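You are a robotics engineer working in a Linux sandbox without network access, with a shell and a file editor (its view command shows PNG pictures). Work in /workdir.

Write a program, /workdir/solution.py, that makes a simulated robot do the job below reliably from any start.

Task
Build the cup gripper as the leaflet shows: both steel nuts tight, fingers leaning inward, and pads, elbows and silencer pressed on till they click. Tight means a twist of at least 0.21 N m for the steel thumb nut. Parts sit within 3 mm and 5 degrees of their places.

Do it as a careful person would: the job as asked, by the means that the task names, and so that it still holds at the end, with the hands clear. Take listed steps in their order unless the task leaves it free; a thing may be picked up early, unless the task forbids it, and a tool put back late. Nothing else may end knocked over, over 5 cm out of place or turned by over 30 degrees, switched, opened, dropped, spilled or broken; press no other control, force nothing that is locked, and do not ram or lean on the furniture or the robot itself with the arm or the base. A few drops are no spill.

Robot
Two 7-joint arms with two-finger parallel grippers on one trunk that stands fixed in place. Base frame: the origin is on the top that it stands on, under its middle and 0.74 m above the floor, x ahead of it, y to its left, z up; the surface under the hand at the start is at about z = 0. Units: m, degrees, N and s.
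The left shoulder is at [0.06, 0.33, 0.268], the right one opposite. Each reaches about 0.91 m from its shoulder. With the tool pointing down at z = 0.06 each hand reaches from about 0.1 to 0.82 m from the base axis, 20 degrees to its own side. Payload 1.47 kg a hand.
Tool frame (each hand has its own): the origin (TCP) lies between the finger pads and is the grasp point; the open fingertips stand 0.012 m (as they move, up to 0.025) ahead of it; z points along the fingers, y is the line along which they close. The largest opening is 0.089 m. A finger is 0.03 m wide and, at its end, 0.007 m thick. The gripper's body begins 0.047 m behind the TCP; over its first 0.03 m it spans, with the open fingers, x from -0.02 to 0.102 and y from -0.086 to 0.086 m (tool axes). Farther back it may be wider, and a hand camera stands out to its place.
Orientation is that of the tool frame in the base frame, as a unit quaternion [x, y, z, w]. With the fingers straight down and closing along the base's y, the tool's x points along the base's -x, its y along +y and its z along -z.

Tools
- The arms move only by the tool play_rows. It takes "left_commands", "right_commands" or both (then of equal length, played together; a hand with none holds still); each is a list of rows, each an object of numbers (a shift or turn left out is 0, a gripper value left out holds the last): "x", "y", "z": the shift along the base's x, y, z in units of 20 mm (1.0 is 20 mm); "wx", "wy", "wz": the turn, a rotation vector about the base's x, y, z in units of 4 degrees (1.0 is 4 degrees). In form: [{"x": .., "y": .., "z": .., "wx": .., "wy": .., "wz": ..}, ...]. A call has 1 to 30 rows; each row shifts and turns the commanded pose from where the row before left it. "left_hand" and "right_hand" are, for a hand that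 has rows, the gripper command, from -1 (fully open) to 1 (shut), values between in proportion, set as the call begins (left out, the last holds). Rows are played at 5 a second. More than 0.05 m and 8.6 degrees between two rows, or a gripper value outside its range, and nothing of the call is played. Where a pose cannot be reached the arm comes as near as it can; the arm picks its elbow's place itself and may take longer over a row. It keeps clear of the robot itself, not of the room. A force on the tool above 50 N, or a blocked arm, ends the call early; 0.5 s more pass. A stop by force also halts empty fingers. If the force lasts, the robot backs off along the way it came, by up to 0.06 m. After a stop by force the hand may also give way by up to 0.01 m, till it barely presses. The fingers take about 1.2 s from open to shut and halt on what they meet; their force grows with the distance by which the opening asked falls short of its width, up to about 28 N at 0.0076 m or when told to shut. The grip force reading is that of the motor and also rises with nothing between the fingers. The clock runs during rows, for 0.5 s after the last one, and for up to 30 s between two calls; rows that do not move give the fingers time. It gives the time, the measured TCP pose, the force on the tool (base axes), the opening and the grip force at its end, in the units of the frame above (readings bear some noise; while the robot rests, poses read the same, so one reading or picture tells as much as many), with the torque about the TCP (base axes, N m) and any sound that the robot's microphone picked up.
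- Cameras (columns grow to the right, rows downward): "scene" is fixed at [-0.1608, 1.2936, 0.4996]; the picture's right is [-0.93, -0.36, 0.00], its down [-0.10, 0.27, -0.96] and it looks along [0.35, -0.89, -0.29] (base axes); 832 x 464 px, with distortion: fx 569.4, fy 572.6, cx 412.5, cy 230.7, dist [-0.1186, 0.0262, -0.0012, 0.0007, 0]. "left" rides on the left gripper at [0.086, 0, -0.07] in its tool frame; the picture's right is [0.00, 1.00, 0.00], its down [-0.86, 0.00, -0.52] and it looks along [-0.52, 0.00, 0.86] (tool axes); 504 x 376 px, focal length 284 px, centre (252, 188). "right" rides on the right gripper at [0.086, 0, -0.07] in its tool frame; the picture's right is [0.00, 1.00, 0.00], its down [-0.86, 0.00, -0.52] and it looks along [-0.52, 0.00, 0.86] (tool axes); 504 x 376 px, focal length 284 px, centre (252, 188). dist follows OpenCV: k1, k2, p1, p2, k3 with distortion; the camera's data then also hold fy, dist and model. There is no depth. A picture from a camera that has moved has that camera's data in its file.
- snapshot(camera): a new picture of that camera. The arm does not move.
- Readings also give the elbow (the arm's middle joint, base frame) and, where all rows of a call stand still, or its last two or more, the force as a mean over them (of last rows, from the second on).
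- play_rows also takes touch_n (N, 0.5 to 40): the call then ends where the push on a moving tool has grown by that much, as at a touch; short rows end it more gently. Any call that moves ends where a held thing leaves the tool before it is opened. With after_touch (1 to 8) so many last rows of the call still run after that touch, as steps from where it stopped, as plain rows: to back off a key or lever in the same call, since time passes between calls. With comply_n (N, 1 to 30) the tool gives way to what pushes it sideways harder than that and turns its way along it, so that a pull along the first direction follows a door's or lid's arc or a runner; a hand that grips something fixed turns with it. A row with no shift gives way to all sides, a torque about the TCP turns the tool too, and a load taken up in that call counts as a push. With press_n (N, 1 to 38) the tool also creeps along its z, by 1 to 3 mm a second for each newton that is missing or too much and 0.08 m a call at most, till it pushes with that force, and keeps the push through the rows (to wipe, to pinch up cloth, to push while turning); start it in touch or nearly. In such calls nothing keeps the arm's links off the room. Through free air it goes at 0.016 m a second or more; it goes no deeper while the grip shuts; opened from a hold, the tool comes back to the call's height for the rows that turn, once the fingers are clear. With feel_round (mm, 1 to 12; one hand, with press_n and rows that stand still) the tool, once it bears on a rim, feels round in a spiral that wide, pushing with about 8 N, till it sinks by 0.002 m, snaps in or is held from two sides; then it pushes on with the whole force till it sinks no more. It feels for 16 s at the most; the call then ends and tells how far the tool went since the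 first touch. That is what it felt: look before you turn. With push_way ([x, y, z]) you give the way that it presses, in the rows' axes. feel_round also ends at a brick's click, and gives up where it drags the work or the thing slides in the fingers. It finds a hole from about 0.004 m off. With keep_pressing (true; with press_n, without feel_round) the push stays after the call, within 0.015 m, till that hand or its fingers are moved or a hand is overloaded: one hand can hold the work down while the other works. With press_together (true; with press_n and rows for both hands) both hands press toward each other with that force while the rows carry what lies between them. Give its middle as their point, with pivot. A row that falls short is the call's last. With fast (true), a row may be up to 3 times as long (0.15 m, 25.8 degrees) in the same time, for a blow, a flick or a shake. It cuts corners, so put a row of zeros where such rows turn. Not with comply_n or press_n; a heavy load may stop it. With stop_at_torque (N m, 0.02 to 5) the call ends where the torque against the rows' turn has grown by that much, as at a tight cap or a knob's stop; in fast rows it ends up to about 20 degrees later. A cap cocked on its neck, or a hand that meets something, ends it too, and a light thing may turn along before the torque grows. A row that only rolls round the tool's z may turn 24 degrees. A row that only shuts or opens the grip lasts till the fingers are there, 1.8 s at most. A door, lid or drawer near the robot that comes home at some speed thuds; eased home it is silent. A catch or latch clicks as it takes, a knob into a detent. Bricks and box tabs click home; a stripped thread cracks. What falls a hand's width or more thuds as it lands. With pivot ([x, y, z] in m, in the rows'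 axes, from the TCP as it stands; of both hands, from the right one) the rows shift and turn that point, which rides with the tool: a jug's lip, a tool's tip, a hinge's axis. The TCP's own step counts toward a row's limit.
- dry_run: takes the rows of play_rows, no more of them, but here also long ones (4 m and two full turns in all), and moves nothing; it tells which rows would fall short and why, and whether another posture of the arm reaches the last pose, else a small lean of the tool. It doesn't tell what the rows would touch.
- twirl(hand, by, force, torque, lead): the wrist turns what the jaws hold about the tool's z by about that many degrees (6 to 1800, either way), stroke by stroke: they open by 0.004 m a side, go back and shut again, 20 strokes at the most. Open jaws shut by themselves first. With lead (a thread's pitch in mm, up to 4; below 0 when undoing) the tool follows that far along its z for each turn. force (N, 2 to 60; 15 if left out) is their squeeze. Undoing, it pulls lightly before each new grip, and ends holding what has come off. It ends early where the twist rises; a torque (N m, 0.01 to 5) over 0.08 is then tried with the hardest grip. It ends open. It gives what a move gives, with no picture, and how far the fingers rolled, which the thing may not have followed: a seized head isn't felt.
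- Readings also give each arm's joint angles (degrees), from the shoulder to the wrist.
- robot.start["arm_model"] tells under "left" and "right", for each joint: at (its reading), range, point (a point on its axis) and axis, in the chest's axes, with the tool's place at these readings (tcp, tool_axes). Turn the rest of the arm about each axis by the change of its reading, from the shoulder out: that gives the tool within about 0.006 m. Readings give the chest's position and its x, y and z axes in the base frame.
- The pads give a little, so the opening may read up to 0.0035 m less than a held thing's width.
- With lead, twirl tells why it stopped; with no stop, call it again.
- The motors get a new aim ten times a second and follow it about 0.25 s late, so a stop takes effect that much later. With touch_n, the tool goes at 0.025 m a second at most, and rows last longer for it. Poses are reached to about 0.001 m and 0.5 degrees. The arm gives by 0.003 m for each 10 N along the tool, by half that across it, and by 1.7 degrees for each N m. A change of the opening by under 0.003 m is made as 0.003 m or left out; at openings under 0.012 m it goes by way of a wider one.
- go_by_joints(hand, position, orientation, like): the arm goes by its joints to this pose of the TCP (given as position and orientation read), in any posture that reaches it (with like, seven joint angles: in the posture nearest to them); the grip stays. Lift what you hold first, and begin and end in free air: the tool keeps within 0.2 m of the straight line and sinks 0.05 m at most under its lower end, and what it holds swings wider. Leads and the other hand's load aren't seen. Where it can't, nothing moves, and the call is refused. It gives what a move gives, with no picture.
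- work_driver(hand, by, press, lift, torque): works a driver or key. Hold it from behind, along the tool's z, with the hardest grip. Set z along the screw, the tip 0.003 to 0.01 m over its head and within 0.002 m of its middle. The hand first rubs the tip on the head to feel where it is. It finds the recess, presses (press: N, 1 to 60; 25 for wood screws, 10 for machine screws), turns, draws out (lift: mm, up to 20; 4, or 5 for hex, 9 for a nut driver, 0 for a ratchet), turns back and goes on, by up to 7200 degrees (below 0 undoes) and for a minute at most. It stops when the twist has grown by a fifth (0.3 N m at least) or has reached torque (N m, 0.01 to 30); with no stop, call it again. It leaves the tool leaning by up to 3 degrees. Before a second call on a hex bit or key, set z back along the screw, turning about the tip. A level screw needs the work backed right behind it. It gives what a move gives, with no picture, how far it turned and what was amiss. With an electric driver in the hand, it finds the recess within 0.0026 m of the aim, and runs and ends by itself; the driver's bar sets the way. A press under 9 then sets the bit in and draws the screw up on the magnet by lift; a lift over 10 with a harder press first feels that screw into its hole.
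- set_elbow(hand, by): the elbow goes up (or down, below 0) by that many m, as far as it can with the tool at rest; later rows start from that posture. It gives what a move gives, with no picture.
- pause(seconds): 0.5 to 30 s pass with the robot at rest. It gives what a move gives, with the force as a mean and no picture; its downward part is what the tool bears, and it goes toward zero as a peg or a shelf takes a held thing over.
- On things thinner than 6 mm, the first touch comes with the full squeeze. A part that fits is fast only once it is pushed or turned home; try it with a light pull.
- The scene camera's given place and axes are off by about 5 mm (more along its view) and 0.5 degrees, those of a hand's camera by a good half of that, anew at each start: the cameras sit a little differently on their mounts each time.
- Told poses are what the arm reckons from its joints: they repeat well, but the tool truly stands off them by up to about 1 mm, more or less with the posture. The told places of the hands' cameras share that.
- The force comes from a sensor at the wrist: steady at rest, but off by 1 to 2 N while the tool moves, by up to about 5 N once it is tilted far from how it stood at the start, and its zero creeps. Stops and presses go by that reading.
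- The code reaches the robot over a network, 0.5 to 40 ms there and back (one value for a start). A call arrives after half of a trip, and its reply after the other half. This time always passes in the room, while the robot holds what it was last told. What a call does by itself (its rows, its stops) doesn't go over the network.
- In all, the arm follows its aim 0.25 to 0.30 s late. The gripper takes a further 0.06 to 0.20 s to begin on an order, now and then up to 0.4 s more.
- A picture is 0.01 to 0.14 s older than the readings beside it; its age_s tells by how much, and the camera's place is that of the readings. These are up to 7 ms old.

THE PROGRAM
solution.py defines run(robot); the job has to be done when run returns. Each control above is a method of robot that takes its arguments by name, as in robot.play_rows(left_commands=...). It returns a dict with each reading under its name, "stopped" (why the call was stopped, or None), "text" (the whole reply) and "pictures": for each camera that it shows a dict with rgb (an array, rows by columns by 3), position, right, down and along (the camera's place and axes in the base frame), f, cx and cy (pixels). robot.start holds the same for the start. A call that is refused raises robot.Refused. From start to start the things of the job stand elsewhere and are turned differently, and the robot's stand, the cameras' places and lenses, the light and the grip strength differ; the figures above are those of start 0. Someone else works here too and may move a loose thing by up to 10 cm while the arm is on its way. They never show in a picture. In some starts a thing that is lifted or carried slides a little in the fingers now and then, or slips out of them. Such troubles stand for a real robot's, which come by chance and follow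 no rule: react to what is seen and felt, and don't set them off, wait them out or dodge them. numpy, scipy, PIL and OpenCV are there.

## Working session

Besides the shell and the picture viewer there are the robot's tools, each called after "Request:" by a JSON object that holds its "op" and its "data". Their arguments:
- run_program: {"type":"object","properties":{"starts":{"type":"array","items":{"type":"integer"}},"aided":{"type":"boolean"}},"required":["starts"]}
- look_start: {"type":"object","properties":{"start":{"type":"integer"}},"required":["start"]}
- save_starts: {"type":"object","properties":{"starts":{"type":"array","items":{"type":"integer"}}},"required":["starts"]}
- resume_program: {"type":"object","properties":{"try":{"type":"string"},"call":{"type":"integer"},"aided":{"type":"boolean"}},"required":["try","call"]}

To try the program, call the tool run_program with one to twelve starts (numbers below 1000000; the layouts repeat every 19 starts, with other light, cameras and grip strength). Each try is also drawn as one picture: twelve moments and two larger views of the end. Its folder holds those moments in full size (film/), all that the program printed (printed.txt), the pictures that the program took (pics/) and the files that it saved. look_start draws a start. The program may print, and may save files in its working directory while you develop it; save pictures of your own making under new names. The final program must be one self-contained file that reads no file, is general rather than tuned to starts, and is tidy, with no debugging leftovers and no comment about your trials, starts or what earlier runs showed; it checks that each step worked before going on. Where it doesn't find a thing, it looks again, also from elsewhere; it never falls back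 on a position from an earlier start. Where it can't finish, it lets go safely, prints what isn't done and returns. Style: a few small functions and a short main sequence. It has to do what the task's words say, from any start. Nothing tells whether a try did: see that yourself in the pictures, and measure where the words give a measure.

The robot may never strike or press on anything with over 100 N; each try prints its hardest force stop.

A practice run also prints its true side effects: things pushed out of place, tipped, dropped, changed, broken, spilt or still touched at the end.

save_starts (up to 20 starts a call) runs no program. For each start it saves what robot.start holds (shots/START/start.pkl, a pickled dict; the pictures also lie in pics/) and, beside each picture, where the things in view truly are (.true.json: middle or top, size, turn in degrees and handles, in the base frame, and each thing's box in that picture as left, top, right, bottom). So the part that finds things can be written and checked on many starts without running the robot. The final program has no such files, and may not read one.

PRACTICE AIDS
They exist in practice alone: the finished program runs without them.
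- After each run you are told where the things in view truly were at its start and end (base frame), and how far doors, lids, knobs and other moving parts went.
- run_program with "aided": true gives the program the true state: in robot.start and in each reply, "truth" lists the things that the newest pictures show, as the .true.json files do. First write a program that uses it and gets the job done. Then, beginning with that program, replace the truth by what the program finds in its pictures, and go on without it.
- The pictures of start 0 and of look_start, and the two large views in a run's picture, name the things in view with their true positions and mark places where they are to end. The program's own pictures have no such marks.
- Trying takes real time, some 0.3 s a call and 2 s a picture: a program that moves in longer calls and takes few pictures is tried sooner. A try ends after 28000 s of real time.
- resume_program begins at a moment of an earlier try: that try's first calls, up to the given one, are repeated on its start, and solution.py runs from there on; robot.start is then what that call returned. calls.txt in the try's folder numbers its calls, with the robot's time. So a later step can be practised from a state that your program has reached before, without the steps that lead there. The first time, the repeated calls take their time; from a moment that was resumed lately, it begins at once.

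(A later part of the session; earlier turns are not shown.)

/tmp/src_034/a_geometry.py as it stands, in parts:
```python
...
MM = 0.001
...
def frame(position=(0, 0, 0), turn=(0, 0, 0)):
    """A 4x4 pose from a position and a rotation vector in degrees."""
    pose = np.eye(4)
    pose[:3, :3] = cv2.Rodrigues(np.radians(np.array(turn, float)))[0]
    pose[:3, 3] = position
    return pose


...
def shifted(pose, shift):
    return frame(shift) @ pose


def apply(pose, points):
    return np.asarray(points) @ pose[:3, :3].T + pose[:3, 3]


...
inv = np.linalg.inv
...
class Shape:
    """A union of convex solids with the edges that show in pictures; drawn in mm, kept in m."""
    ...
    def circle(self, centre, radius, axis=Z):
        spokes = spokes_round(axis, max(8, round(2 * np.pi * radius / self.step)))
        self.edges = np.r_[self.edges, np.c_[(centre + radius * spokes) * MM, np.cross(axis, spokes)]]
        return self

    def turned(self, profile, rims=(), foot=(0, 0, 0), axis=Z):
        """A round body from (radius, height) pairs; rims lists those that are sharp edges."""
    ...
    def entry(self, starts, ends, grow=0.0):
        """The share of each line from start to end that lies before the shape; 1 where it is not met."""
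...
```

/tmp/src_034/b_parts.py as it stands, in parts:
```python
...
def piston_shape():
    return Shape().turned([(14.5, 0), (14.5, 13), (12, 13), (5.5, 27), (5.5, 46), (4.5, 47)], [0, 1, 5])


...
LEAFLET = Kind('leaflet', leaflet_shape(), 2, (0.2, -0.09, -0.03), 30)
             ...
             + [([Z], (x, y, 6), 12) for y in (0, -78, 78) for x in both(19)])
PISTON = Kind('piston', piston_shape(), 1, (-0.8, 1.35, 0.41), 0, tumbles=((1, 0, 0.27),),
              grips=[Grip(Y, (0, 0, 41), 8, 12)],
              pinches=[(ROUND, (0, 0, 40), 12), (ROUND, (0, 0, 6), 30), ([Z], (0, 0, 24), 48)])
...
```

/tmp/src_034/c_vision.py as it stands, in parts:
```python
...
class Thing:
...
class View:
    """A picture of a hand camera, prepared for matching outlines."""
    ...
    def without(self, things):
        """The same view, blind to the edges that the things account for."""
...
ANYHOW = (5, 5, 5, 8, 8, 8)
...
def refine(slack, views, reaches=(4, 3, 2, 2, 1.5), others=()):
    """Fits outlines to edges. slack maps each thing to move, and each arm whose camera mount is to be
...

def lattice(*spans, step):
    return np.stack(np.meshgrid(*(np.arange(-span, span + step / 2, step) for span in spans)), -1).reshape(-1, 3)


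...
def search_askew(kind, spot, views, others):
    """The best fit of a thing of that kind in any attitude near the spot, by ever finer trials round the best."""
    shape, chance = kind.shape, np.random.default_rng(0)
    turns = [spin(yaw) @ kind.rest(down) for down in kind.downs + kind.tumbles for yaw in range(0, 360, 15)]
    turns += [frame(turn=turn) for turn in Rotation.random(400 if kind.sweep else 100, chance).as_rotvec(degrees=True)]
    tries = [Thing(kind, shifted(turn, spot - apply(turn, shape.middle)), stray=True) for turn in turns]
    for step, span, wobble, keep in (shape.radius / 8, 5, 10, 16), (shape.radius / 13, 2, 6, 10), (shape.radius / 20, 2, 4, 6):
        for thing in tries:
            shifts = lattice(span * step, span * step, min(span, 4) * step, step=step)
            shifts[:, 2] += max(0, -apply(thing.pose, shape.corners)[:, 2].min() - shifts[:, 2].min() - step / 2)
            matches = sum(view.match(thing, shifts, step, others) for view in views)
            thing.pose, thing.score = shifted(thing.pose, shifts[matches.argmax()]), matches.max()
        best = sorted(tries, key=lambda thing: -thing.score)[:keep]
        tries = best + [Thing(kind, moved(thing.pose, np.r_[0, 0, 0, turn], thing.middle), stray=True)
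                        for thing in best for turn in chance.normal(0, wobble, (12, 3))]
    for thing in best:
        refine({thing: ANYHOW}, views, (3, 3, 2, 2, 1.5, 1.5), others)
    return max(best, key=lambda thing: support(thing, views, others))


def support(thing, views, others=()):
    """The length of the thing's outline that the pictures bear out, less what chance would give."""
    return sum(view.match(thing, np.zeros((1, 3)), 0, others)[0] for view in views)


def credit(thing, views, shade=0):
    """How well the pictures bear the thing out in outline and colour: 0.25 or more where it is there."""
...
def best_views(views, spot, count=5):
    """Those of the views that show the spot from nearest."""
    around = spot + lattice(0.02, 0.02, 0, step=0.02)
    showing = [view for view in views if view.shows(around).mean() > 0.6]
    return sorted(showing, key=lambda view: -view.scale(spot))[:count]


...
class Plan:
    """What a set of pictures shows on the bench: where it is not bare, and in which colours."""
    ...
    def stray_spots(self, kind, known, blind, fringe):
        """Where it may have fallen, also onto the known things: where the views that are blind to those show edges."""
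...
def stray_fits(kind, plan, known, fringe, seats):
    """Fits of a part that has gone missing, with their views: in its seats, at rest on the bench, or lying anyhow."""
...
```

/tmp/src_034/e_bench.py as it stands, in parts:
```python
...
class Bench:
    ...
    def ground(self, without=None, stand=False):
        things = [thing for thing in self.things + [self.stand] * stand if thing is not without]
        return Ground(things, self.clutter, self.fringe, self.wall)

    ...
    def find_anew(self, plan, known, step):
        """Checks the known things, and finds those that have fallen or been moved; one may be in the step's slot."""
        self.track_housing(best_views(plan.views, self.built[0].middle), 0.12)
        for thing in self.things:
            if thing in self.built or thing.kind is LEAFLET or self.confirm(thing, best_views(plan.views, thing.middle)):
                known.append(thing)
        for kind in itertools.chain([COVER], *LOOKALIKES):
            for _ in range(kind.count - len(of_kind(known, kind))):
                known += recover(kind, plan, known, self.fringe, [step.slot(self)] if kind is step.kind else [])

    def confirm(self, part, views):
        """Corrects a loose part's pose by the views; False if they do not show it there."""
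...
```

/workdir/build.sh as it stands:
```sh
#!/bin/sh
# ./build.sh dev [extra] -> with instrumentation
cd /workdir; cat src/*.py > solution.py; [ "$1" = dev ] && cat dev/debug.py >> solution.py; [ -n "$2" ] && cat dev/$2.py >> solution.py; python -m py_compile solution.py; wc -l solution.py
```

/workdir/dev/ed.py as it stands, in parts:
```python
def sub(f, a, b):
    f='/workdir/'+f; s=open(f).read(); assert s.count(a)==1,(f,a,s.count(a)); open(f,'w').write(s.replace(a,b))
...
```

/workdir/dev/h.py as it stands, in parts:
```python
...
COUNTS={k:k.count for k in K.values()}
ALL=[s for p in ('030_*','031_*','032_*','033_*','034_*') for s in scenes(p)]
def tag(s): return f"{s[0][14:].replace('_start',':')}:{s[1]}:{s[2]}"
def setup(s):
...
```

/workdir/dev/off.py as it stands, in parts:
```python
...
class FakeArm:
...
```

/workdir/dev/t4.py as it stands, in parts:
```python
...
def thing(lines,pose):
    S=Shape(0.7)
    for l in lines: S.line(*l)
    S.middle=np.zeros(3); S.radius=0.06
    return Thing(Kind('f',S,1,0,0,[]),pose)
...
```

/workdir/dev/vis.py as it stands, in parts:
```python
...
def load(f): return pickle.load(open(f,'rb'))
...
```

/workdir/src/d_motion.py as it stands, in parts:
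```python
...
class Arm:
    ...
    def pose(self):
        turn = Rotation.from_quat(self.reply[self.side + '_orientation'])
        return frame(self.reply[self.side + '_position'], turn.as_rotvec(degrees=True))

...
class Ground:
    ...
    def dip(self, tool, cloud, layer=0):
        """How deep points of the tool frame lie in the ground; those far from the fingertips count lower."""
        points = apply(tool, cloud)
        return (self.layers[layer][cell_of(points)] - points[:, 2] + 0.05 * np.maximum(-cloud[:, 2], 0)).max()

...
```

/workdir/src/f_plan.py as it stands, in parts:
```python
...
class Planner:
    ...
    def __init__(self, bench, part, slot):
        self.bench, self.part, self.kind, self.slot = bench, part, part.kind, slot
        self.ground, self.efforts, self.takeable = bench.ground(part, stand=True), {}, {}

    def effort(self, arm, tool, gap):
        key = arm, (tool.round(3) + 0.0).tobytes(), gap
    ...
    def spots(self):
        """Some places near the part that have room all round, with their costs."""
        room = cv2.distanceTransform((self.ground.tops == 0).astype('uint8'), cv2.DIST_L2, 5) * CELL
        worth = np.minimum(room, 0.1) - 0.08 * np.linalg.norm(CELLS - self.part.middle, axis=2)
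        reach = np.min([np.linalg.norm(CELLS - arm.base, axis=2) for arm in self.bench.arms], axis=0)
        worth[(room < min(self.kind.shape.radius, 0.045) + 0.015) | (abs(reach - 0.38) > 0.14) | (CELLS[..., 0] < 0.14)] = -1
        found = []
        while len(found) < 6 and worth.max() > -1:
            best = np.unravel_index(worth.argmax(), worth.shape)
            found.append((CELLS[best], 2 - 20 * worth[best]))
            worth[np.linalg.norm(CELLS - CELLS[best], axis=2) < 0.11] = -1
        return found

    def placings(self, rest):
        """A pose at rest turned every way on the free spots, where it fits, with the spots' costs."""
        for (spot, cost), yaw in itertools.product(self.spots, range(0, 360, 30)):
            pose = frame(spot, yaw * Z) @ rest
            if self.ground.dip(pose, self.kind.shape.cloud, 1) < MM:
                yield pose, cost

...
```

View /tmp/a.png

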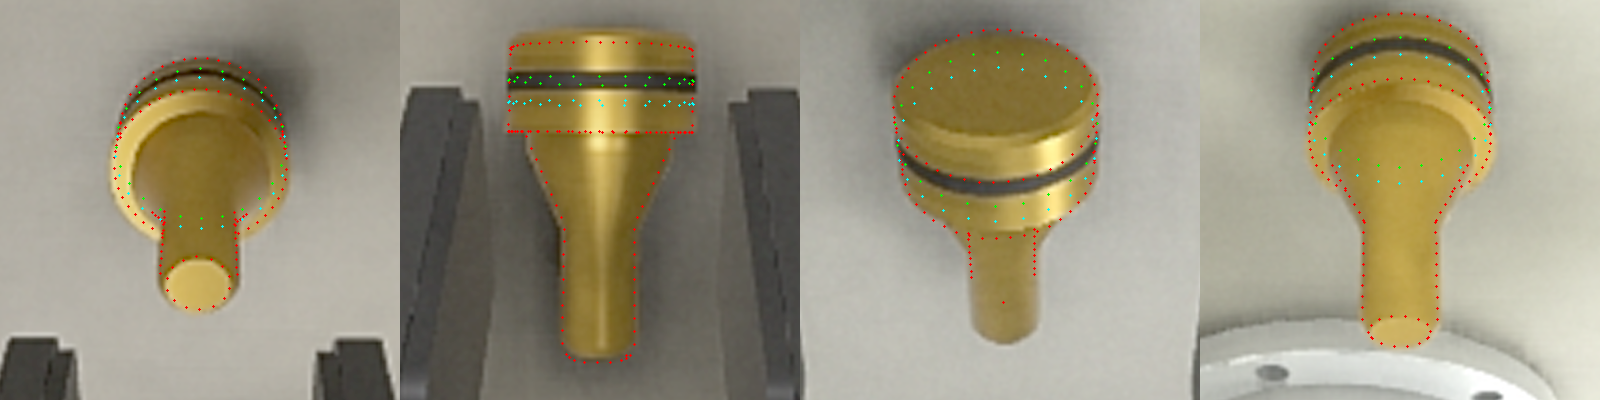

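```bash
cd /workdir; export OMP_NUM_THREADS=1 OPENBLAS_NUM_THREADS=1; cat > dev/t49.py <<'EOF'
exec(open('/workdir/dev/h.py').read())
S=[]
for f in sorted(glob.glob('/workdir/runs/03[45]_*/log.txt')):
    for m in re.finditer(r'v(\d+) confirm piston True (0\.\d+)',open(f).read()):
        d=load(f[:-7]+f'v{int(m[1]):03d}.pkl'); a=FakeArm(d['side']); a.pose=d['tool']; a.opening=d['opening']; a.mount=d['mount']
        p=[q for k,q,s in d['things'] if k=='piston'][0]; t=[t for t in d['truth'] if t['name']=='wedge piston']
        if t and t[0]['centre'][2]<0.026 and np.linalg.norm(apply(p,0.0235*Z)-t[0]['centre'])<0.004: S.append((View(a,d['pic']),p,t[0]))
print(len(S),[s[2]['tilt'] for s in S])
def shape(q):
    r,z0,h,b0,b1,rc,zc,rs,top=q
    return Shape().turned([(r,z0),(r,h),(rc,h),(rs,zc),(rs,top-1),(rs-1,top)],[0,1,5]).circle((0,0,b0),r+.1).circle((0,0,b1),r+.1)
def ev(q,out=False):
    k=copy(PISTON); k.shape=shape(q) if q is not None else PISTON.shape; tot=[];off=[]
    for v,p,t in S:
        th=Thing(k,p); refine({th:(10,10,.7,.2,.2,10) if t['tilt']<5 else (10,10,.7,3,3,10)},[v]); tot.append(th.score); off.append(apply(th.pose,0.024*Z)-t['centre'])
    if out: print(np.mean(tot).round(3),(np.sqrt(np.mean(np.square(off),0))*1000).round(2),(np.mean(off,0)*1000).round(2))
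    return np.mean(tot)
ev(None,1)
q=np.array([14.5,0,14,5.7,8.3,12,27,5.5,47.]); best=ev(q,1)
for step in (.8,.4,.4,.2):
    for i in range(9):
        for s in (step,-step):
            while True:
                q2=q.copy(); q2[i]+=s*(2 if i==6 else 1); e=ev(q2)
                if e>best+1e-4: q,best=q2,e
                else: break
    print(q.round(1),round(best,3),flush=True)
ev(q,1)
EOF
timeout 560 python dev/t49.py
```

```text
60 [0, 0, 106, 106, 0, 0, 0, 0, 0, 0, 0, 0, 106, 106, 106, 0, 0, 106, 106, 0, 0, 106, 0, 0, 0, 0, 0, 0, 0, 106, 90, 0, 0, 106, 0, 0, 90, 90, 106, 0, 0, 106, 106, 0, 0, 106, 106, 106, 0, 0, 106, 106, 106, 106, 0, 0, 0, 106, 106, 0]
0.454 [0.7  0.86 0.97] [-0.13 -0.08  0.05]
0.442 [0.59 0.77 0.98] [-0.09 -0.04  0.11]
[15.3  0.8 14.   5.7  8.3 12.8 30.2  5.5 47. ] 0.505
[14.9  0.4 14.4  5.7  8.3 12.4 30.2  5.5 47.4] 0.528
[14.9  0.8 14.4  5.7  8.3 12.4 31.   5.5 47.4] 0.532
[15.1  0.6 14.4  5.7  8.3 12.4 30.6  5.7 47.4] 0.54
0.54 [0.63 0.72 0.97] [-0.31  0.08 -0.22]
```

```bash
cd /workdir; cat > /tmp/e.py <<'EOF'
exec(open('/workdir/dev/ed.py').read())
f='src/b_parts.py'
sub(f,'''    return Shape().turned([(14.5, 0), (14.5, 13), (12, 13), (5.5, 27), (5.5, 46), (4.5, 47)], [0, 1, 5])
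''','''    shape = Shape().turned([(14.8, 0), (14.8, 14.4), (12.4, 14.4), (5.6, 30.5), (5.6, 46.3), (4.6, 47.3)], [0, 1, 5])
    return shape.circle((0, 0, 5.7), 14.9).circle((0, 0, 8.3), 14.9)
''')
sub(f,'tumbles=((1, 0, 0.27),),','tumbles=((1, 0, 0.28), X),')
f='src/f_plan.py'
sub(f,'''        self.ground, self.efforts, self.takeable = bench.ground(part, stand=True), {}, {}
''','''        self.ground, self.efforts, self.takeable = bench.ground(part, stand=True), {}, {}
        self.floor = bench.ground(stand=True) if part.stray else self.ground     # a stray part may hide something
''')
sub(f,'(self.ground.tops == 0)','(self.floor.tops == 0)')
sub(f,'if self.ground.dip(pose, self.kind.shape.cloud, 1) < MM:','if self.floor.dip(pose, self.kind.shape.cloud, 1) < MM:')
f='src/e_bench.py'
sub(f,'''            if thing in self.built or thing.kind is LEAFLET or self.confirm(thing, best_views(plan.views, thing.middle)):
''','''            fixed = thing in self.built or thing.kind is LEAFLET
            if fixed or not thing.stray and self.confirm(thing, best_views(plan.views, thing.middle)):
''')
EOF
python /tmp/e.py; sed -i "s/'034_\*')/'034_*','035_*')/" dev/h.py; export OMP_NUM_THREADS=1 OPENBLAS_NUM_THREADS=1; python - <<'EOF'
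import sys
exec(open('/workdir/dev/h.py').read())
print([i for i,s in enumerate(ALL) if s[2]=='piston'], len(ALL))
print([(i,tag(s)) for i,s in enumerate(ALL) if i>127 and s[2]=='cover' and '52' in s[0]])
EOF
cat dev/t29.py | cut -c1-200
```

```text
[0, 1, 2, 3, 4, 6, 7, 91, 96, 101, 106, 111, 114, 119, 123, 128, 133, 138, 143, 148, 153, 158, 159] 164
[(141, '035:52:130:cover'), (142, '035:52:169:cover')]
import sys,glob,pickle,time; sys.path.insert(0,'/workdir/dev')
src=open('/workdir/dev/off.py').read().replace('[a-c]_','[a-z]_'); exec(src)
class Fake:
    class Refused(Exception): pass
    def __init__(s): s.start=load('/workdir/shots/0/start.pkl')
Bench.park=lambda b,a:0
for s in list(surveys())[int(sys.argv[1])::2]:
    t0=time.time(); V=load(surveys()[s]); b=Bench(Fake()); b.arms=[FakeArm('left'),FakeArm('right')]; A={a.side:a for a in b.arms}; views=[]
    for v in V:
        a=A[v['side']]; a.pose=v['tool']; a.opening=v['opening']; views.append(View(a,v['pic']))
    b.look_round=lambda arm:[v for v in views if v.arm is arm]
    b.survey(STEPS[0]); T=true_things(truth(V)); false=[]; cr=[]
    for f in b.things:
        m=[t for t in T if t.kind is f.kind and np.linalg.norm((t.middle-f.middle)[:2])<0.006]
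        if f.kind is LEAFLET: T=[t for t in T if t.kind is not LEAFLET or np.linalg.norm((t.middle-f.middle)[:2])>0.02]
        elif m: T.remove(m[0]); cr.append((round(credit(f,best_views(views,f.middle)),2),f.kind.name))
        else: false.append((f.kind.name,f.middle))
    print(s,f'{b.wall:.3f} missed',[t.kind.name for t in T],'false',false,'lowest',[(float(a),n) for a,n in sorted(cr)[:2]],flush=True)
```

```bash
cd /workdir; export OMP_NUM_THREADS=1 OPENBLAS_NUM_THREADS=1; (python dev/t29.py 0 > /tmp/a.txt 2>&1 & python dev/t29.py 1 > /tmp/b.txt 2>&1; wait; cat /tmp/a.txt /tmp/b.txt | cut -c1-150)
```

```text
0 0.739 missed [] false [] lowest [(0.41, 'nut'), (0.45, 'nut')]
20 0.740 missed [] false [] lowest [(0.46, 'nut'), (0.48, 'nut')]
23 0.739 missed [] false [] lowest [(0.38, 'finger'), (0.41, 'nut')]
25 0.688 missed [] false [] lowest [(0.46, 'nut'), (0.48, 'nut')]
27 0.689 missed [] false [] lowest [(0.48, 'nut'), (0.49, 'nut')]
29 0.690 missed [] false [] lowest [(0.38, 'nut'), (0.4, 'finger')]
31 0.742 missed [] false [] lowest [(0.52, 'silencer'), (0.54, 'finger')]
33 0.739 missed [] false [] lowest [(0.39, 'nut'), (0.45, 'nut')]
35 0.690 missed [] false [] lowest [(0.43, 'elbow'), (0.44, 'nut')]
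37 0.740 missed [] false [] lowest [(0.47, 'nut'), (0.48, 'nut')]
2 0.703 missed [] false [] lowest [(0.41, 'finger'), (0.42, 'nut')]
22 0.691 missed [] false [] lowest [(0.32, 'finger'), (0.4, 'nut')]
24 0.742 missed [] false [] lowest [(0.44, 'nut'), (0.45, 'nut')]
26 0.738 missed ['leaflet'] false [] lowest [(0.41, 'nut'), (0.44, 'nut')]
28 0.692 missed [] false [] lowest [(0.46, 'nut'), (0.47, 'silencer')]
30 0.691 missed [] false [] lowest [(0.43, 'nut'), (0.44, 'nut')]
32 0.689 missed [] false [] lowest [(0.46, 'finger'), (0.46, 'nut')]
34 0.743 missed [] false [] lowest [(0.51, 'nut'), (0.52, 'finger')]
36 0.740 missed [] false [] lowest [(0.44, 'finger'), (0.46, 'nut')]
```

```bash
cd /workdir; export OMP_NUM_THREADS=1 OPENBLAS_NUM_THREADS=1; (python dev/t45.py "[0,1,2,3,4,6,7,91,96,101,106,111]" > /tmp/a2.txt 2>&1 & python dev/t45.py "[114,119,123,128,133,138,143,148,153,158,159,142]" > /tmp/b2.txt 2>&1; wait); cat /tmp/a2.txt /tmp/b2.txt
```

```text
0 030:44:21:piston t106 [off 1.1 t106 0.38] ROUGH w30 p-0 s0 c66 26s 5s
1 030:46:20:piston t77 [off 0.4 t77 0.52 STRAY] U w12 p-20 s0 c4 24s 3s
2 030:47:20:piston t84 [off 2.5 t90 0.40] ROUGH w12 p-0 s0 c66 25s 5s
3 030:48:20:piston t79 [off 1.0 t79 0.36 STRAY] ROUGH w12 p-0 s6 c64 26s 5s
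4 030:49:20:piston t106 [off 1.2 t106 0.37] U w12 p55 s-24 c10 23s 3s
6 030:50:20:piston t106 [off 0.8 t106 0.42] ROUGH w48 p-10 s16 c69 9s 5s
7 030:51:20:piston t86 [off 1.1 t90 0.37] ROUGH w12 p-0 s0 c64 25s 5s
91 034:44:21:piston t54 [off 20.5 t176 0.35 STRAY] ROUGH w30 p-0 s0 c65 23s 11s
96 034:46:20:piston t0 [off 0.6 t0 0.56] FINAL w12 p-0 s0 c1 6s 0s
101 034:48:20:piston t0 [off 0.9 t0 0.45] U w12 p-20 s0 c4 5s 2s
106 034:54:21:piston t121 [off 1.1 t120 0.46 STRAY] ROUGH w30 p-0 s5 c64 14s 3s
111 034:59:20:piston t82 [off 26.3 t141 0.33 STRAY] ROUGH w30 p-0 s0 c65 14s 3s
114 034:60:20:piston t61 [off 1.0 t61 0.36 STRAY] ROUGH w12 p-0 s4 c64 24s 6s
119 034:64:20:piston t28 [off 3.0 t26 0.31 STRAY] ROUGH w12 p-0 s3 c63 24s 6s
123 034:94:20:piston t0 [off 28.0 t173 0.56 STRAY] ROUGH w30 p-0 s2 c64 26s 10s
128 035:44:21:piston t55 [off 19.7 t168 0.34 STRAY] ROUGH w30 p-0 s1 c65 25s 8s
133 035:47:20:piston t0 [off 28.3 t162 0.56 STRAY] ROUGH w30 p-0 s1 c64 23s 6s
138 035:52:20:piston t90 [off 0.6 t90 0.37] ROUGH w30 p-0 s0 c65 24s 6s
143 035:53:20:piston t106 [off 1.5 t106 0.33] ROUGH w30 p10 s0 c64 25s 5s
148 035:56:20:piston t106 [off 0.6 t106 0.35] L w12 p20 s-24 c19 17s 2s
153 035:59:20:piston t83 [off 1.1 t82 0.46 STRAY] ROUGH w12 p-10 s4 c65 15s 3s
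158 035:60:20:piston t73 [off 1.9 t71 0.53 STRAY] ROUGH w12 p-0 s1 c63 14s 4s
159 035:64:20:piston t73 [off 3.8 t52 0.32 STRAY] ROUGH w12 p-0 s1 c63 13s 4s
142 035:52:169:cover t168 [off 2.7 t9 0.45 STRAY] U w56 p35 s0 c14 41s 0s
```

```bash
cd /workdir; export OMP_NUM_THREADS=1 OPENBLAS_NUM_THREADS=1; cat > dev/t50.py <<'EOF'
exec(open('/workdir/dev/h.py').read())
np.set_printoptions(precision=1,suppress=True)
tilt=lambda t: np.degrees(np.arccos(np.clip(t.pose[2,2],-1,1)))
for i in eval(sys.argv[1]):
    b,views,kind,c=setup(ALL[i]); plan=Plan(views); known=[b.stand]+b.things; c=c[0]
    print(i,'truth',np.array(c['centre'])*1000,c['tilt'])
    blind={v:v.without(known) for v in views}
    print('  spots',(plan.stray_spots(kind,known,blind.values(),b.fringe)[:4]*1000).round().tolist())
    if c['tilt']==0:
        t=Thing(kind,frame(np.array(c['centre'])-0.024*Z)); V=[blind[v] for v in best_views(views,t.middle,6)]; refine({t:ANYHOW},V,others=known); print('  true',round(credit(t,V),2),round(support(t,V,known)/kind.shape.radius,1))
    for fit,V in stray_fits(kind,plan,known,b.fringe,[]):
        print('  ',fit.middle*1000,round(tilt(fit)),round(credit(fit,V),2),round(support(fit,V,known)/kind.shape.radius,1),fit.stray)
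EOF
(python dev/t50.py "[123,91]" > /tmp/a.txt 2>&1 & python dev/t50.py "[133,111]" > /tmp/b.txt 2>&1; wait; cat /tmp/a.txt /tmp/b.txt | cut -c1-150)
```

```text
123 truth [331.  92.  60.] 0
  spots [[328.0, 92.0, 47.0]]
  true 0.58 19.3
   [340.2 119.9  11.8] 106 0.0 1.9 False
   [332.9  94.   32.2] 173 0.47 19.9 True
91 truth [247.  86.  42.] 54
  spots [[252.0, 84.0, 48.0]]
   [249.8  88.2  14.8] 90 0.15 0.0 False
   [253.7  84.7  22.7] 176 0.35 12.2 True
133 truth [278.  41.  60.] 0
  spots [[276.0, 40.0, 47.0]]
  true 0.47 24.9
   [256.8  35.6  23.8] 0 0.0 0.4 False
   [278.2  35.6  32.2] 162 0.56 25.4 True
111 truth [ 297. -302.   42.] 82
  spots [[300.0, -300.0, 48.0]]
   [ 310.8 -322.3   11.7] 106 0.07 -0.1 False
   [ 317.2 -311.7   28.1] 141 0.33 12.2 True
```

```bash
cd /workdir; cat > /tmp/e.py <<'EOF'
exec(open('/workdir/dev/ed.py').read())
f='src/c_vision.py'
sub(f,'''def lattice(''','''def clear_share(thing, others):
    """The share of the thing that does not lie within the others."""
    points, clear = apply(thing.pose, thing.kind.shape.cloud), True
    for other in others:
        if np.linalg.norm(other.middle - thing.middle) < other.kind.shape.radius + thing.kind.shape.radius:
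            local = apply(inv(other.pose), points)
            clear &= other.kind.shape.entry(local, local + MM * Z, -3 * MM) > 0
    return np.mean(clear)


def lattice(''')
sub(f,'''            thing.pose, thing.score = shifted(thing.pose, shifts[matches.argmax()]), matches.max()
        best =''','''            thing.pose = shifted(thing.pose, shifts[matches.argmax()])
            thing.score = matches.max() * clear_share(thing, others)
        best =''')
sub(f,'return max(best, key=lambda thing: support(thing, views, others))','return max(best, key=lambda thing: support(thing, views, others) * clear_share(thing, others))')
EOF
python /tmp/e.py; export OMP_NUM_THREADS=1 OPENBLAS_NUM_THREADS=1; (python dev/t45.py "[1,3,91,106,111,114]" > /tmp/a2.txt 2>&1 & python dev/t45.py "[119,123,128,133,153,158,159]" > /tmp/b2.txt 2>&1; wait); cat /tmp/a2.txt /tmp/b2.txt
```

```text
1 030:46:20:piston t77 [off 0.4 t77 0.52 STRAY] U w12 p-20 s0 c4 25s 4s
3 030:48:20:piston t79 [off 1.1 t79 0.36 STRAY] ROUGH w12 p-0 s5 c64 27s 6s
91 034:44:21:piston t54 [off 1.8 t55 0.46 STRAY] ROUGH w12 p-0 s5 c64 26s 7s
106 034:54:21:piston t121 [off 1.0 t121 0.47 STRAY] ROUGH w30 p-0 s5 c64 26s 6s
111 034:59:20:piston t82 [off 0.9 t81 0.45 STRAY] ROUGH w12 p-0 s1 c64 27s 4s
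114 034:60:20:piston t61 [off 1.0 t61 0.36 STRAY] ROUGH w12 p-0 s4 c64 26s 6s
119 034:64:20:piston t28 [off 3.4 t26 0.31 STRAY] ROUGH w12 p-0 s1 c63 25s 7s
123 034:94:20:piston t0 [off 1.7 t0 0.58 STRAY] U w12 p-0 s0 c3 27s 10s
128 035:44:21:piston t55 [off 1.3 t54 0.46 STRAY] ROUGH w12 p-0 s6 c64 27s 7s
133 035:47:20:piston t0 [off 1.9 t1 0.46 STRAY] U w12 p-0 s0 c3 27s 10s
153 035:59:20:piston t83 [off 1.1 t82 0.46 STRAY] ROUGH w12 p-10 s1 c65 26s 5s
158 035:60:20:piston t73 [off 2.1 t72 0.54 STRAY] ROUGH w12 p-0 s5 c64 25s 6s
159 035:64:20:piston t73 [off 5.1 t50 0.30 STRAY] ROUGH w12 p-0 s1 c63 24s 6s
```

```bash
cd /workdir; ./build.sh dev; rm -rf /tmp/src_036; cp -r src /tmp/src_036
```

```text
1779 solution.py
```

Request:
{"op": "run_program", "data": {"starts": [113,118,119,120,121,122,123,124]}}

```text
start 113: the program ran to its end; ended at 1488 s after 663 calls; force stops 0; side effects: none; picture: runs/036_start113/film.png
truly, at the start (base frame, m): wedge piston middle [0.309, 0.317, 0.024], turned 97.0 degrees; sliding jaw middle [0.215, -0.284, 0.021], turned -60.0 degrees; cup finger middle [0.297, -0.375, 0.038], turned 40.0 degrees; sliding jaw middle [0.237, -0.143, 0.021], turned -43.0 degrees; cup finger middle [0.38, -0.193, 0.038], turned 32.0 degrees; guide cover middle [0.407, 0.0, 0.006], turned -83.0 degrees; finger pad middle [0.285, -0.219, 0.013], turned 111.0 degrees; finger pad middle [0.343, -0.267, 0.013], turned 166.0 degrees; steel thumb nut middle [0.158, -0.117, 0.011], turned 7.0 degrees; air elbow middle [0.128, 0.056, 0.007], turned 12.0 degrees; steel thumb nut middle [0.449, -0.227, 0.011], turned -54.0 degrees; air elbow middle [0.165, 0.111, 0.007], turned 128.0 degrees; air silencer middle [0.41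, 0.158, 0.01], turned 57.0 degrees; gripper housing middle [0.288, 0.035, 0.032], turned -90.0 degrees; gripper leaflet middle [0.586, 0.096, 0.133], turned -87.0 degrees; cavity half middle [0.342, 0.437, 0.044], turned -90.0 degrees
truly, at the end (base frame, m): wedge piston middle [0.307, 0.035, 0.03], turned 98.0 degrees; sliding jaw middle [0.307, 0.074, 0.045], turned 90.0 degrees; cup finger middle [0.307, 0.077, 0.092], turned 90.0 degrees; sliding jaw middle [0.307, -0.007, 0.045], turned -90.0 degrees; cup finger middle [0.307, -0.009, 0.092], turned -90.0 degrees; guide cover middle [0.307, 0.035, 0.042], turned -90.0 degrees; finger pad middle [0.307, 0.068, 0.125], turned 113.0 degrees; finger pad middle [0.307, 0.0, 0.125], turned -149.0 degrees; steel thumb nut middle [0.307, -0.065, 0.058], turned -34.0 degrees; air elbow middle [0.253, -0.013, 0.03], turned -90.0 degrees; steel thumb nut middle [0.307, 0.135, 0.058], turned -32.0 degrees; air elbow middle [0.253, 0.083, 0.03], turned -90.0 degrees; air silencer middle [0.257, 0.035, 0.034], turned -35.0 degrees; core pin middle [0.407, 0.675, 0.072], turned -90.0 degrees; guide bush middle [0.407, 0.625, 0.05], turned -90.0 degrees; cavity half middle [0.342, 0.512, 0.044], turned 90.0 degrees
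right elbow: the right arm fell short of its aim
The gripper is built.

start 118: the program ran to its end; ended at 1404 s after 640 calls; force stops 0; side effects: none; picture: runs/036_start118/film.png
truly, at the start (base frame, m): wedge piston middle [0.171, 0.15, 0.024], turned -78.0 degrees; sliding jaw middle [0.267, 0.039, 0.021], turned -5.0 degrees; cup finger middle [0.379, -0.029, 0.038], turned -157.0 degrees; sliding jaw middle [0.131, -0.053, 0.021], turned 67.0 degrees; cup finger middle [0.344, 0.037, 0.038], turned -175.0 degrees; guide cover middle [0.437, 0.128, 0.006], turned -95.0 degrees; finger pad middle [0.221, -0.142, 0.013], turned -94.0 degrees; finger pad middle [0.054, 0.153, 0.013], turned 156.0 degrees; steel thumb nut middle [0.3, -0.118, 0.011], turned 108.0 degrees; air elbow middle [0.362, 0.272, 0.007], turned 78.0 degrees; steel thumb nut middle [0.44, -0.158, 0.011], turned 22.0 degrees; air elbow middle [0.481, 0.378, 0.007], turned -153.0 degrees; cavity half middle [0.437, 0.587, 0.044], turned -90.0 degrees; cavity half middle [0.342, 0.587, 0.044], turned -90.0 degrees; cavity half middle [0.437, 0.662, 0.044], turned 90.0 degrees; cavity half middle [0.342, 0.662, 0.044], turned 90.0 degrees
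truly, at the end (base frame, m): wedge piston middle [0.307, 0.186, 0.03], turned -46.0 degrees; sliding jaw middle [0.307, 0.145, 0.045], turned -90.0 degrees; cup finger middle [0.307, 0.143, 0.092], turned -90.0 degrees; sliding jaw middle [0.307, 0.225, 0.045], turned 90.0 degrees; cup finger middle [0.307, 0.228, 0.092], turned 91.0 degrees; guide cover middle [0.307, 0.185, 0.042], turned -90.0 degrees; finger pad middle [0.307, 0.151, 0.125], turned -93.0 degrees; finger pad middle [0.307, 0.219, 0.125], turned 158.0 degrees; steel thumb nut middle [0.307, 0.285, 0.058], turned 70.0 degrees; air elbow middle [0.253, 0.137, 0.03], turned -90.0 degrees; steel thumb nut middle [0.307, 0.085, 0.058], turned -14.0 degrees; air elbow middle [0.253, 0.233, 0.03], turned -90.0 degrees; air silencer middle [0.257, 0.185, 0.034], turned 152.0 degrees; cavity half middle [0.342, 0.587, 0.044], turned -90.0 degrees; cavity half middle [0.342, 0.662, 0.044], turned 90.0 degrees; cavity half middle [0.437, 0.587, 0.044], turned -90.0 degrees
The gripper is built.

start 119: the program ran to its end; ended at 1677 s after 775 calls; force stops 0; side effects: none; picture: runs/036_start119/film.png
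truly, at the start (base frame, m): wedge piston middle [0.254, 0.405, 0.024], turned -176.0 degrees; sliding jaw middle [0.268, -0.069, 0.021], turned 158.0 degrees; cup finger middle [0.169, 0.137, 0.038], turned 82.0 degrees; sliding jaw middle [0.381, 0.051, 0.021], turned -95.0 degrees; cup finger middle [0.1, 0.099, 0.038], turned 29.0 degrees; guide cover middle [0.454, 0.042, 0.006], turned 87.0 degrees; finger pad middle [0.26, -0.228, 0.013], turned -103.0 degrees; finger pad middle [0.333, -0.13, 0.013], turned 123.0 degrees; steel thumb nut middle [0.105, -0.085, 0.011], turned 144.0 degrees; air elbow middle [0.226, 0.331, 0.007], turned 106.0 degrees; steel thumb nut middle [0.142, -0.199, 0.011], turned -176.0 degrees; air elbow middle [0.27, 0.257, 0.007], turned 72.0 degrees; air silencer middle [0.307, 0.345, 0.01], turned 110.0 degrees; gripper leaflet middle [0.61, 0.003, 0.133], turned -89.0 degrees; cavity half middle [0.437, 0.487, 0.044], turned -90.0 degrees; cavity half middle [0.342, 0.487, 0.044], turned -90.0 degrees
truly, at the end (base frame, m): wedge piston middle [0.306, 0.085, 0.03], turned 51.0 degrees; sliding jaw middle [0.307, 0.126, 0.045], turned 90.0 degrees; cup finger middle [0.307, 0.043, 0.092], turned -89.0 degrees; sliding jaw middle [0.307, 0.046, 0.045], turned -90.0 degrees; cup finger middle [0.307, 0.128, 0.092], turned 90.0 degrees; guide cover middle [0.307, 0.086, 0.042], turned 90.0 degrees; finger pad middle [0.307, 0.12, 0.125], turned -119.0 degrees; finger pad middle [0.307, 0.051, 0.125], turned -161.0 degrees; steel thumb nut middle [0.307, 0.185, 0.058], turned 11.0 degrees; air elbow middle [0.253, 0.037, 0.03], turned -90.0 degrees; steel thumb nut middle [0.307, -0.015, 0.058], turned 173.0 degrees; air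 elbow middle [0.253, 0.133, 0.03], turned -89.0 degrees; air silencer middle [0.257, 0.085, 0.034], turned -78.0 degrees; cavity half middle [0.342, 0.562, 0.044], turned 90.0 degrees; guide bush middle [0.407, 0.675, 0.05], turned -90.0 degrees; core pin middle [0.407, 0.725, 0.072], turned -90.0 degrees
right nut: stopped in row 3 (left hand): the held thing left the tool; the commanded pose is now the measured one
right nut: stopped in row 3 (left hand): the held thing left the tool; the commanded pose is now the measured one
The gripper is built.

start 120: the program ran to its end; ended at 1309 s after 596 calls; force stops 0; side effects: none; picture: runs/036_start120/film.png
truly, at the start (base frame, m): wedge piston middle [0.244, 0.387, 0.024], turned 170.0 degrees; sliding jaw middle [0.177, -0.116, 0.021], turned -91.0 degrees; cup finger middle [0.123, -0.032, 0.038], turned 176.0 degrees; sliding jaw middle [0.234, -0.236, 0.021], turned 4.0 degrees; cup finger middle [0.081, -0.105, 0.038], turned -142.0 degrees; guide cover middle [0.371, 0.083, 0.006], turned 76.0 degrees; finger pad middle [0.426, -0.064, 0.013], turned -24.0 degrees; finger pad middle [0.369, -0.221, 0.013], turned -57.0 degrees; steel thumb nut middle [0.354, -0.118, 0.011], turned -79.0 degrees; air elbow middle [0.296, 0.269, 0.007], turned 151.0 degrees; steel thumb nut middle [0.249, -0.122, 0.011], turned -113.0 degrees; air elbow middle [0.229, 0.23, 0.007], turned -107.0 degrees; air silencer middle [0.091, 0.181, 0.01], turned -85.0 degrees; cavity half middle [0.387, 0.487, 0.044], turned -90.0 degrees; gripper leaflet middle [0.57, 0.124, 0.133], turned -87.0 degrees; cavity half middle [0.387, 0.562, 0.044], turned 90.0 degrees
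truly, at the end (base frame, m): wedge piston middle [0.257, 0.085, 0.03], turned 95.0 degrees; sliding jaw middle [0.257, 0.047, 0.045], turned -90.0 degrees; cup finger middle [0.257, 0.128, 0.092], turned 90.0 degrees; sliding jaw middle [0.257, 0.125, 0.045], turned 90.0 degrees; cup finger middle [0.257, 0.044, 0.092], turned -89.0 degrees; guide cover middle [0.257, 0.085, 0.042], turned 90.0 degrees; finger pad middle [0.257, 0.052, 0.125], turned -22.0 degrees; finger pad middle [0.257, 0.119, 0.125], turned 2.0 degrees; steel thumb nut middle [0.257, 0.185, 0.058], turned -68.0 degrees; air elbow middle [0.203, 0.037, 0.03], turned -89.0 degrees; steel thumb nut middle [0.257, -0.015, 0.058], turned -135.0 degrees; air elbow middle [0.203, 0.133, 0.03], turned -90.0 degrees; air silencer middle [0.207, 0.085, 0.034], turned -94.0 degrees; cavity half middle [0.292, 0.562, 0.044], turned 90.0 degrees; guide bush middle [0.357, 0.675, 0.05], turned -90.0 degrees; core pin middle [0.357, 0.725, 0.072], turned -90.0 degrees
The gripper is built.

start 121: the program ran to its end; ended at 2076 s after 945 calls; force stops 0; side effects: none; picture: runs/036_start121/film.png
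truly, at the start (base frame, m): wedge piston middle [0.255, 0.111, 0.024], turned -114.0 degrees; sliding jaw middle [0.156, -0.166, 0.021], turned 43.0 degrees; cup finger middle [0.337, -0.364, 0.038], turned 2.0 degrees; sliding jaw middle [0.179, -0.29, 0.021], turned 2.0 degrees; cup finger middle [0.277, -0.32, 0.038], turned -17.0 degrees; guide cover middle [0.426, -0.151, 0.006], turned -89.0 degrees; finger pad middle [0.246, -0.266, 0.013], turned -80.0 degrees; finger pad middle [0.226, -0.432, 0.013], turned -5.0 degrees; steel thumb nut middle [0.442, -0.418, 0.011], turned 92.0 degrees; air elbow middle [0.406, 0.094, 0.007], turned -168.0 degrees; steel thumb nut middle [0.306, -0.457, 0.011], turned 52.0 degrees; air elbow middle [0.193, -0.014, 0.007], turned -161.0 degrees; air silencer middle [0.132, 0.189, 0.01], turned -126.0 degrees; cavity half middle [0.437, 0.287, 0.044], turned -90.0 degrees; cavity half middle [0.342, 0.287, 0.044], turned -90.0 degrees; cavity half middle [0.437, 0.362, 0.044], turned 90.0 degrees
truly, at the end (base frame, m): wedge piston middle [0.307, -0.115, 0.03], turned -143.0 degrees; sliding jaw middle [0.307, -0.076, 0.045], turned 90.0 degrees; cup finger middle [0.307, -0.159, 0.092], turned -91.0 degrees; sliding jaw middle [0.307, -0.156, 0.045], turned -90.0 degrees; cup finger middle [0.307, -0.073, 0.092], turned 90.0 degrees; guide cover middle [0.307, -0.115, 0.042], turned -90.0 degrees; finger pad middle [0.307, -0.15, 0.125], turned 10.0 degrees; finger pad middle [0.307, -0.081, 0.125], turned 59.0 degrees; steel thumb nut middle [0.307, -0.215, 0.058], turned 130.0 degrees; air elbow middle [0.253, -0.163, 0.03], turned -92.0 degrees; steel thumb nut middle [0.307, -0.015, 0.058], turned 14.0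 degrees; air elbow middle [0.253, -0.067, 0.03], turned -89.0 degrees; air silencer middle [0.257, -0.115, 0.034], turned -102.0 degrees; core pin middle [0.407, 0.575, 0.072], turned -90.0 degrees; core pin middle [0.407, 0.525, 0.072], turned -90.0 degrees; mould base middle [0.282, 0.55, 0.082], turned -90.0 degrees
right jaw: stopped in row 3 (left hand): the held thing left the tool; the commanded pose is now the measured one
right jaw: stopped in row 3 (left hand): the held thing left the tool; the commanded pose is now the measured one
right jaw: the right arm fell short of its aim
left jaw: stopped in row 3 (right hand): the held thing left the tool; the commanded pose is now the measured one
The gripper is built.

start 122: the program ran to its end; ended at 1677 s after 782 calls; force stops 0; side effects: none; picture: runs/036_start122/film.png
truly, at the start (base frame, m): wedge piston middle [0.3, 0.289, 0.024], turned 124.0 degrees; sliding jaw middle [0.37, -0.145, 0.021], turned 9.0 degrees; cup finger middle [0.293, -0.263, 0.038], turned -10.0 degrees; sliding jaw middle [0.215, -0.288, 0.021], turned 114.0 degrees; guide cover middle [0.354, 0.106, 0.006], turned -84.0 degrees; finger pad middle [0.257, -0.192, 0.013], turned 77.0 degrees; finger pad middle [0.304, -0.054, 0.013], turned -160.0 degrees; air elbow middle [0.355, 0.292, 0.007], turned 53.0 degrees; steel thumb nut middle [0.231, -0.063, 0.011], turned -57.0 degrees; air elbow middle [0.442, 0.275, 0.007], turned 103.0 degrees; air silencer middle [0.343, 0.368, 0.01], turned 121.0 degrees; gripper leaflet middle [0.563, 0.024, 0.133], turned -91.0 degrees; cavity half middle [0.387, 0.536, 0.044], turned -90.0 degrees; cavity half middle [0.292, 0.536, 0.044], turned -90.0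 degrees; gripper housing middle [0.238, 0.135, 0.032], turned -90.0 degrees; cavity half middle [0.387, 0.612, 0.044], turned 90.0 degrees
truly, at the end (base frame, m): wedge piston middle [0.257, 0.135, 0.03], turned 93.0 degrees; sliding jaw middle [0.257, 0.095, 0.045], turned -90.0 degrees; cup finger middle [0.256, 0.092, 0.092], turned -90.0 degrees; sliding jaw middle [0.257, 0.175, 0.045], turned 90.0 degrees; cup finger middle [0.257, 0.178, 0.092], turned 90.0 degrees; guide cover middle [0.257, 0.135, 0.042], turned -91.0 degrees; finger pad middle [0.257, 0.169, 0.125], turned 94.0 degrees; finger pad middle [0.256, 0.101, 0.125], turned -144.0 degrees; steel thumb nut middle [0.257, 0.235, 0.058], turned 129.0 degrees; air elbow middle [0.203, 0.088, 0.03], turned -90.0 degrees; steel thumb nut middle [0.256, 0.035, 0.058], turned -78.0 degrees; air elbow middle [0.203, 0.184, 0.03], turned -90.0 degrees; air silencer middle [0.207, 0.136, 0.034], turned -171.0 degrees; cavity half middle [0.292, 0.612, 0.044], turned 90.0 degrees; cavity half middle [0.292, 0.536, 0.044], turned -90.0 degrees; cavity half middle [0.387, 0.612, 0.044], turned 90.0 degrees
left nut: stopped in row 3 (left hand): the held thing left the tool; the commanded pose is now the measured one
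left nut: the fingers missed the nut
The gripper is built.

start 123: the program ran to its end; ended at 1334 s after 608 calls; force stops 0; side effects: none; picture: runs/036_start123/film.png
truly, at the start (base frame, m): wedge piston middle [0.471, 0.205, 0.024], turned -70.0 degrees; sliding jaw middle [0.262, -0.19, 0.021], turned -97.0 degrees; cup finger middle [0.383, -0.102, 0.038], turned -78.0 degrees; sliding jaw middle [0.369, -0.249, 0.021], turned -47.0 degrees; cup finger middle [0.176, -0.252, 0.038], turned -45.0 degrees; guide cover middle [0.348, 0.084, 0.006], turned 98.0 degrees; finger pad middle [0.485, -0.345, 0.013], turned -132.0 degrees; finger pad middle [0.227, -0.327, 0.013], turned 113.0 degrees; steel thumb nut middle [0.381, -0.402, 0.011], turned 61.0 degrees; air elbow middle [0.202, -0.168, 0.007], turned 60.0 degrees; steel thumb nut middle [0.106, -0.171, 0.011], turned -126.0 degrees; air elbow middle [0.147, -0.011, 0.007], turned 107.0 degrees; air silencer middle [0.323, 0.303, 0.01], turned 12.0 degrees; gripper leaflet middle [0.565, -0.091, 0.133], turned -87.0 degrees; gripper housing middle [0.238, 0.035, 0.032], turned -90.0 degrees
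truly, at the end (base frame, m): wedge piston middle [0.257, 0.035, 0.03], turned -129.0 degrees; sliding jaw middle [0.257, -0.004, 0.045], turned -90.0 degrees; cup finger middle [0.257, -0.007, 0.092], turned -90.0 degrees; sliding jaw middle [0.256, 0.076, 0.045], turned 90.0 degrees; cup finger middle [0.256, 0.078, 0.092], turned 91.0 degrees; guide cover middle [0.257, 0.036, 0.042], turned 90.0 degrees; finger pad middle [0.257, 0.002, 0.125], turned 19.0 degrees; finger pad middle [0.256, 0.07, 0.125], turned 159.0 degrees; steel thumb nut middle [0.257, -0.065, 0.058], turned 23.0 degrees; air elbow middle [0.203, -0.013, 0.03], turned -90.0 degrees; steel thumb nut middle [0.257, 0.135, 0.058], turned -129.0 degrees; air elbow middle [0.203, 0.083, 0.03], turned -90.0 degrees; air silencer middle [0.207, 0.035, 0.034], turned -105.0 degrees; core pin middle [0.357, 0.675, 0.072], turned -90.0 degrees; guide bush middle [0.357, 0.625, 0.05], turned -90.0 degrees; core pin middle [0.357, 0.725, 0.072], turned -90.0 degrees
The gripper is built.

start 124: the program ran to its end; ended at 1687 s after 786 calls; force stops 0; side effects: none; picture: runs/036_start124/film.png
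truly, at the start (base frame, m): wedge piston middle [0.366, 0.156, 0.024], turned 62.0 degrees; sliding jaw middle [0.195, -0.176, 0.021], turned 155.0 degrees; cup finger middle [0.215, -0.406, 0.038], turned -124.0 degrees; sliding jaw middle [0.467, -0.391, 0.021], turned 31.0 degrees; cup finger middle [0.122, -0.237, 0.038], turned -66.0 degrees; guide cover middle [0.348, -0.001, 0.006], turned -89.0 degrees; finger pad middle [0.153, -0.109, 0.013], turned 52.0 degrees; finger pad middle [0.416, -0.117, 0.013], turned -173.0 degrees; steel thumb nut middle [0.368, -0.178, 0.011], turned 28.0 degrees; air elbow middle [0.252, 0.146, 0.007], turned 121.0 degrees; steel thumb nut middle [0.329, -0.354, 0.011], turned 113.0 degrees; air elbow middle [0.184, 0.19, 0.007], turned -169.0 degrees; air silencer middle [0.108, 0.016, 0.01], turned -122.0 degrees; gripper leaflet middle [0.565, -0.022, 0.133], turned -90.0 degrees; gripper housing middle [0.238, -0.015, 0.032], turned -90.0 degrees; cavity half middle [0.387, 0.387, 0.044], turned -90.0 degrees
truly, at the end (base frame, m): wedge piston middle [0.257, -0.015, 0.03], turned 34.0 degrees; sliding jaw middle [0.258, 0.026, 0.045], turned 90.0 degrees; cup finger middle [0.258, -0.058, 0.092], turned -90.0 degrees; sliding jaw middle [0.258, -0.055, 0.045], turned -90.0 degrees; cup finger middle [0.258, 0.028, 0.092], turned 91.0 degrees; guide cover middle [0.258, -0.015, 0.042], turned -90.0 degrees; finger pad middle [0.258, -0.049, 0.125], turned 51.0 degrees; finger pad middle [0.258, 0.02, 0.125], turned -170.0 degrees; steel thumb nut middle [0.257, 0.085, 0.058], turned -51.0 degrees; air elbow middle [0.203, -0.063, 0.03], turned -90.0 degrees; steel thumb nut middle [0.257, -0.115, 0.058], turned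 138.0 degrees; air elbow middle [0.203, 0.033, 0.03], turned -91.0 degrees; air silencer middle [0.207, -0.015, 0.034], turned 81.0 degrees; core pin middle [0.357, 0.625, 0.072], turned -90.0 degrees; core pin middle [0.357, 0.675, 0.072], turned -90.0 degrees; guide bush middle [0.357, 0.575, 0.05], turned -90.0 degrees
right nut: stopped in row 3 (right hand): the held thing left the tool; the commanded pose is now the measured one
right nut: the nut is not where it was
The gripper is built.
```

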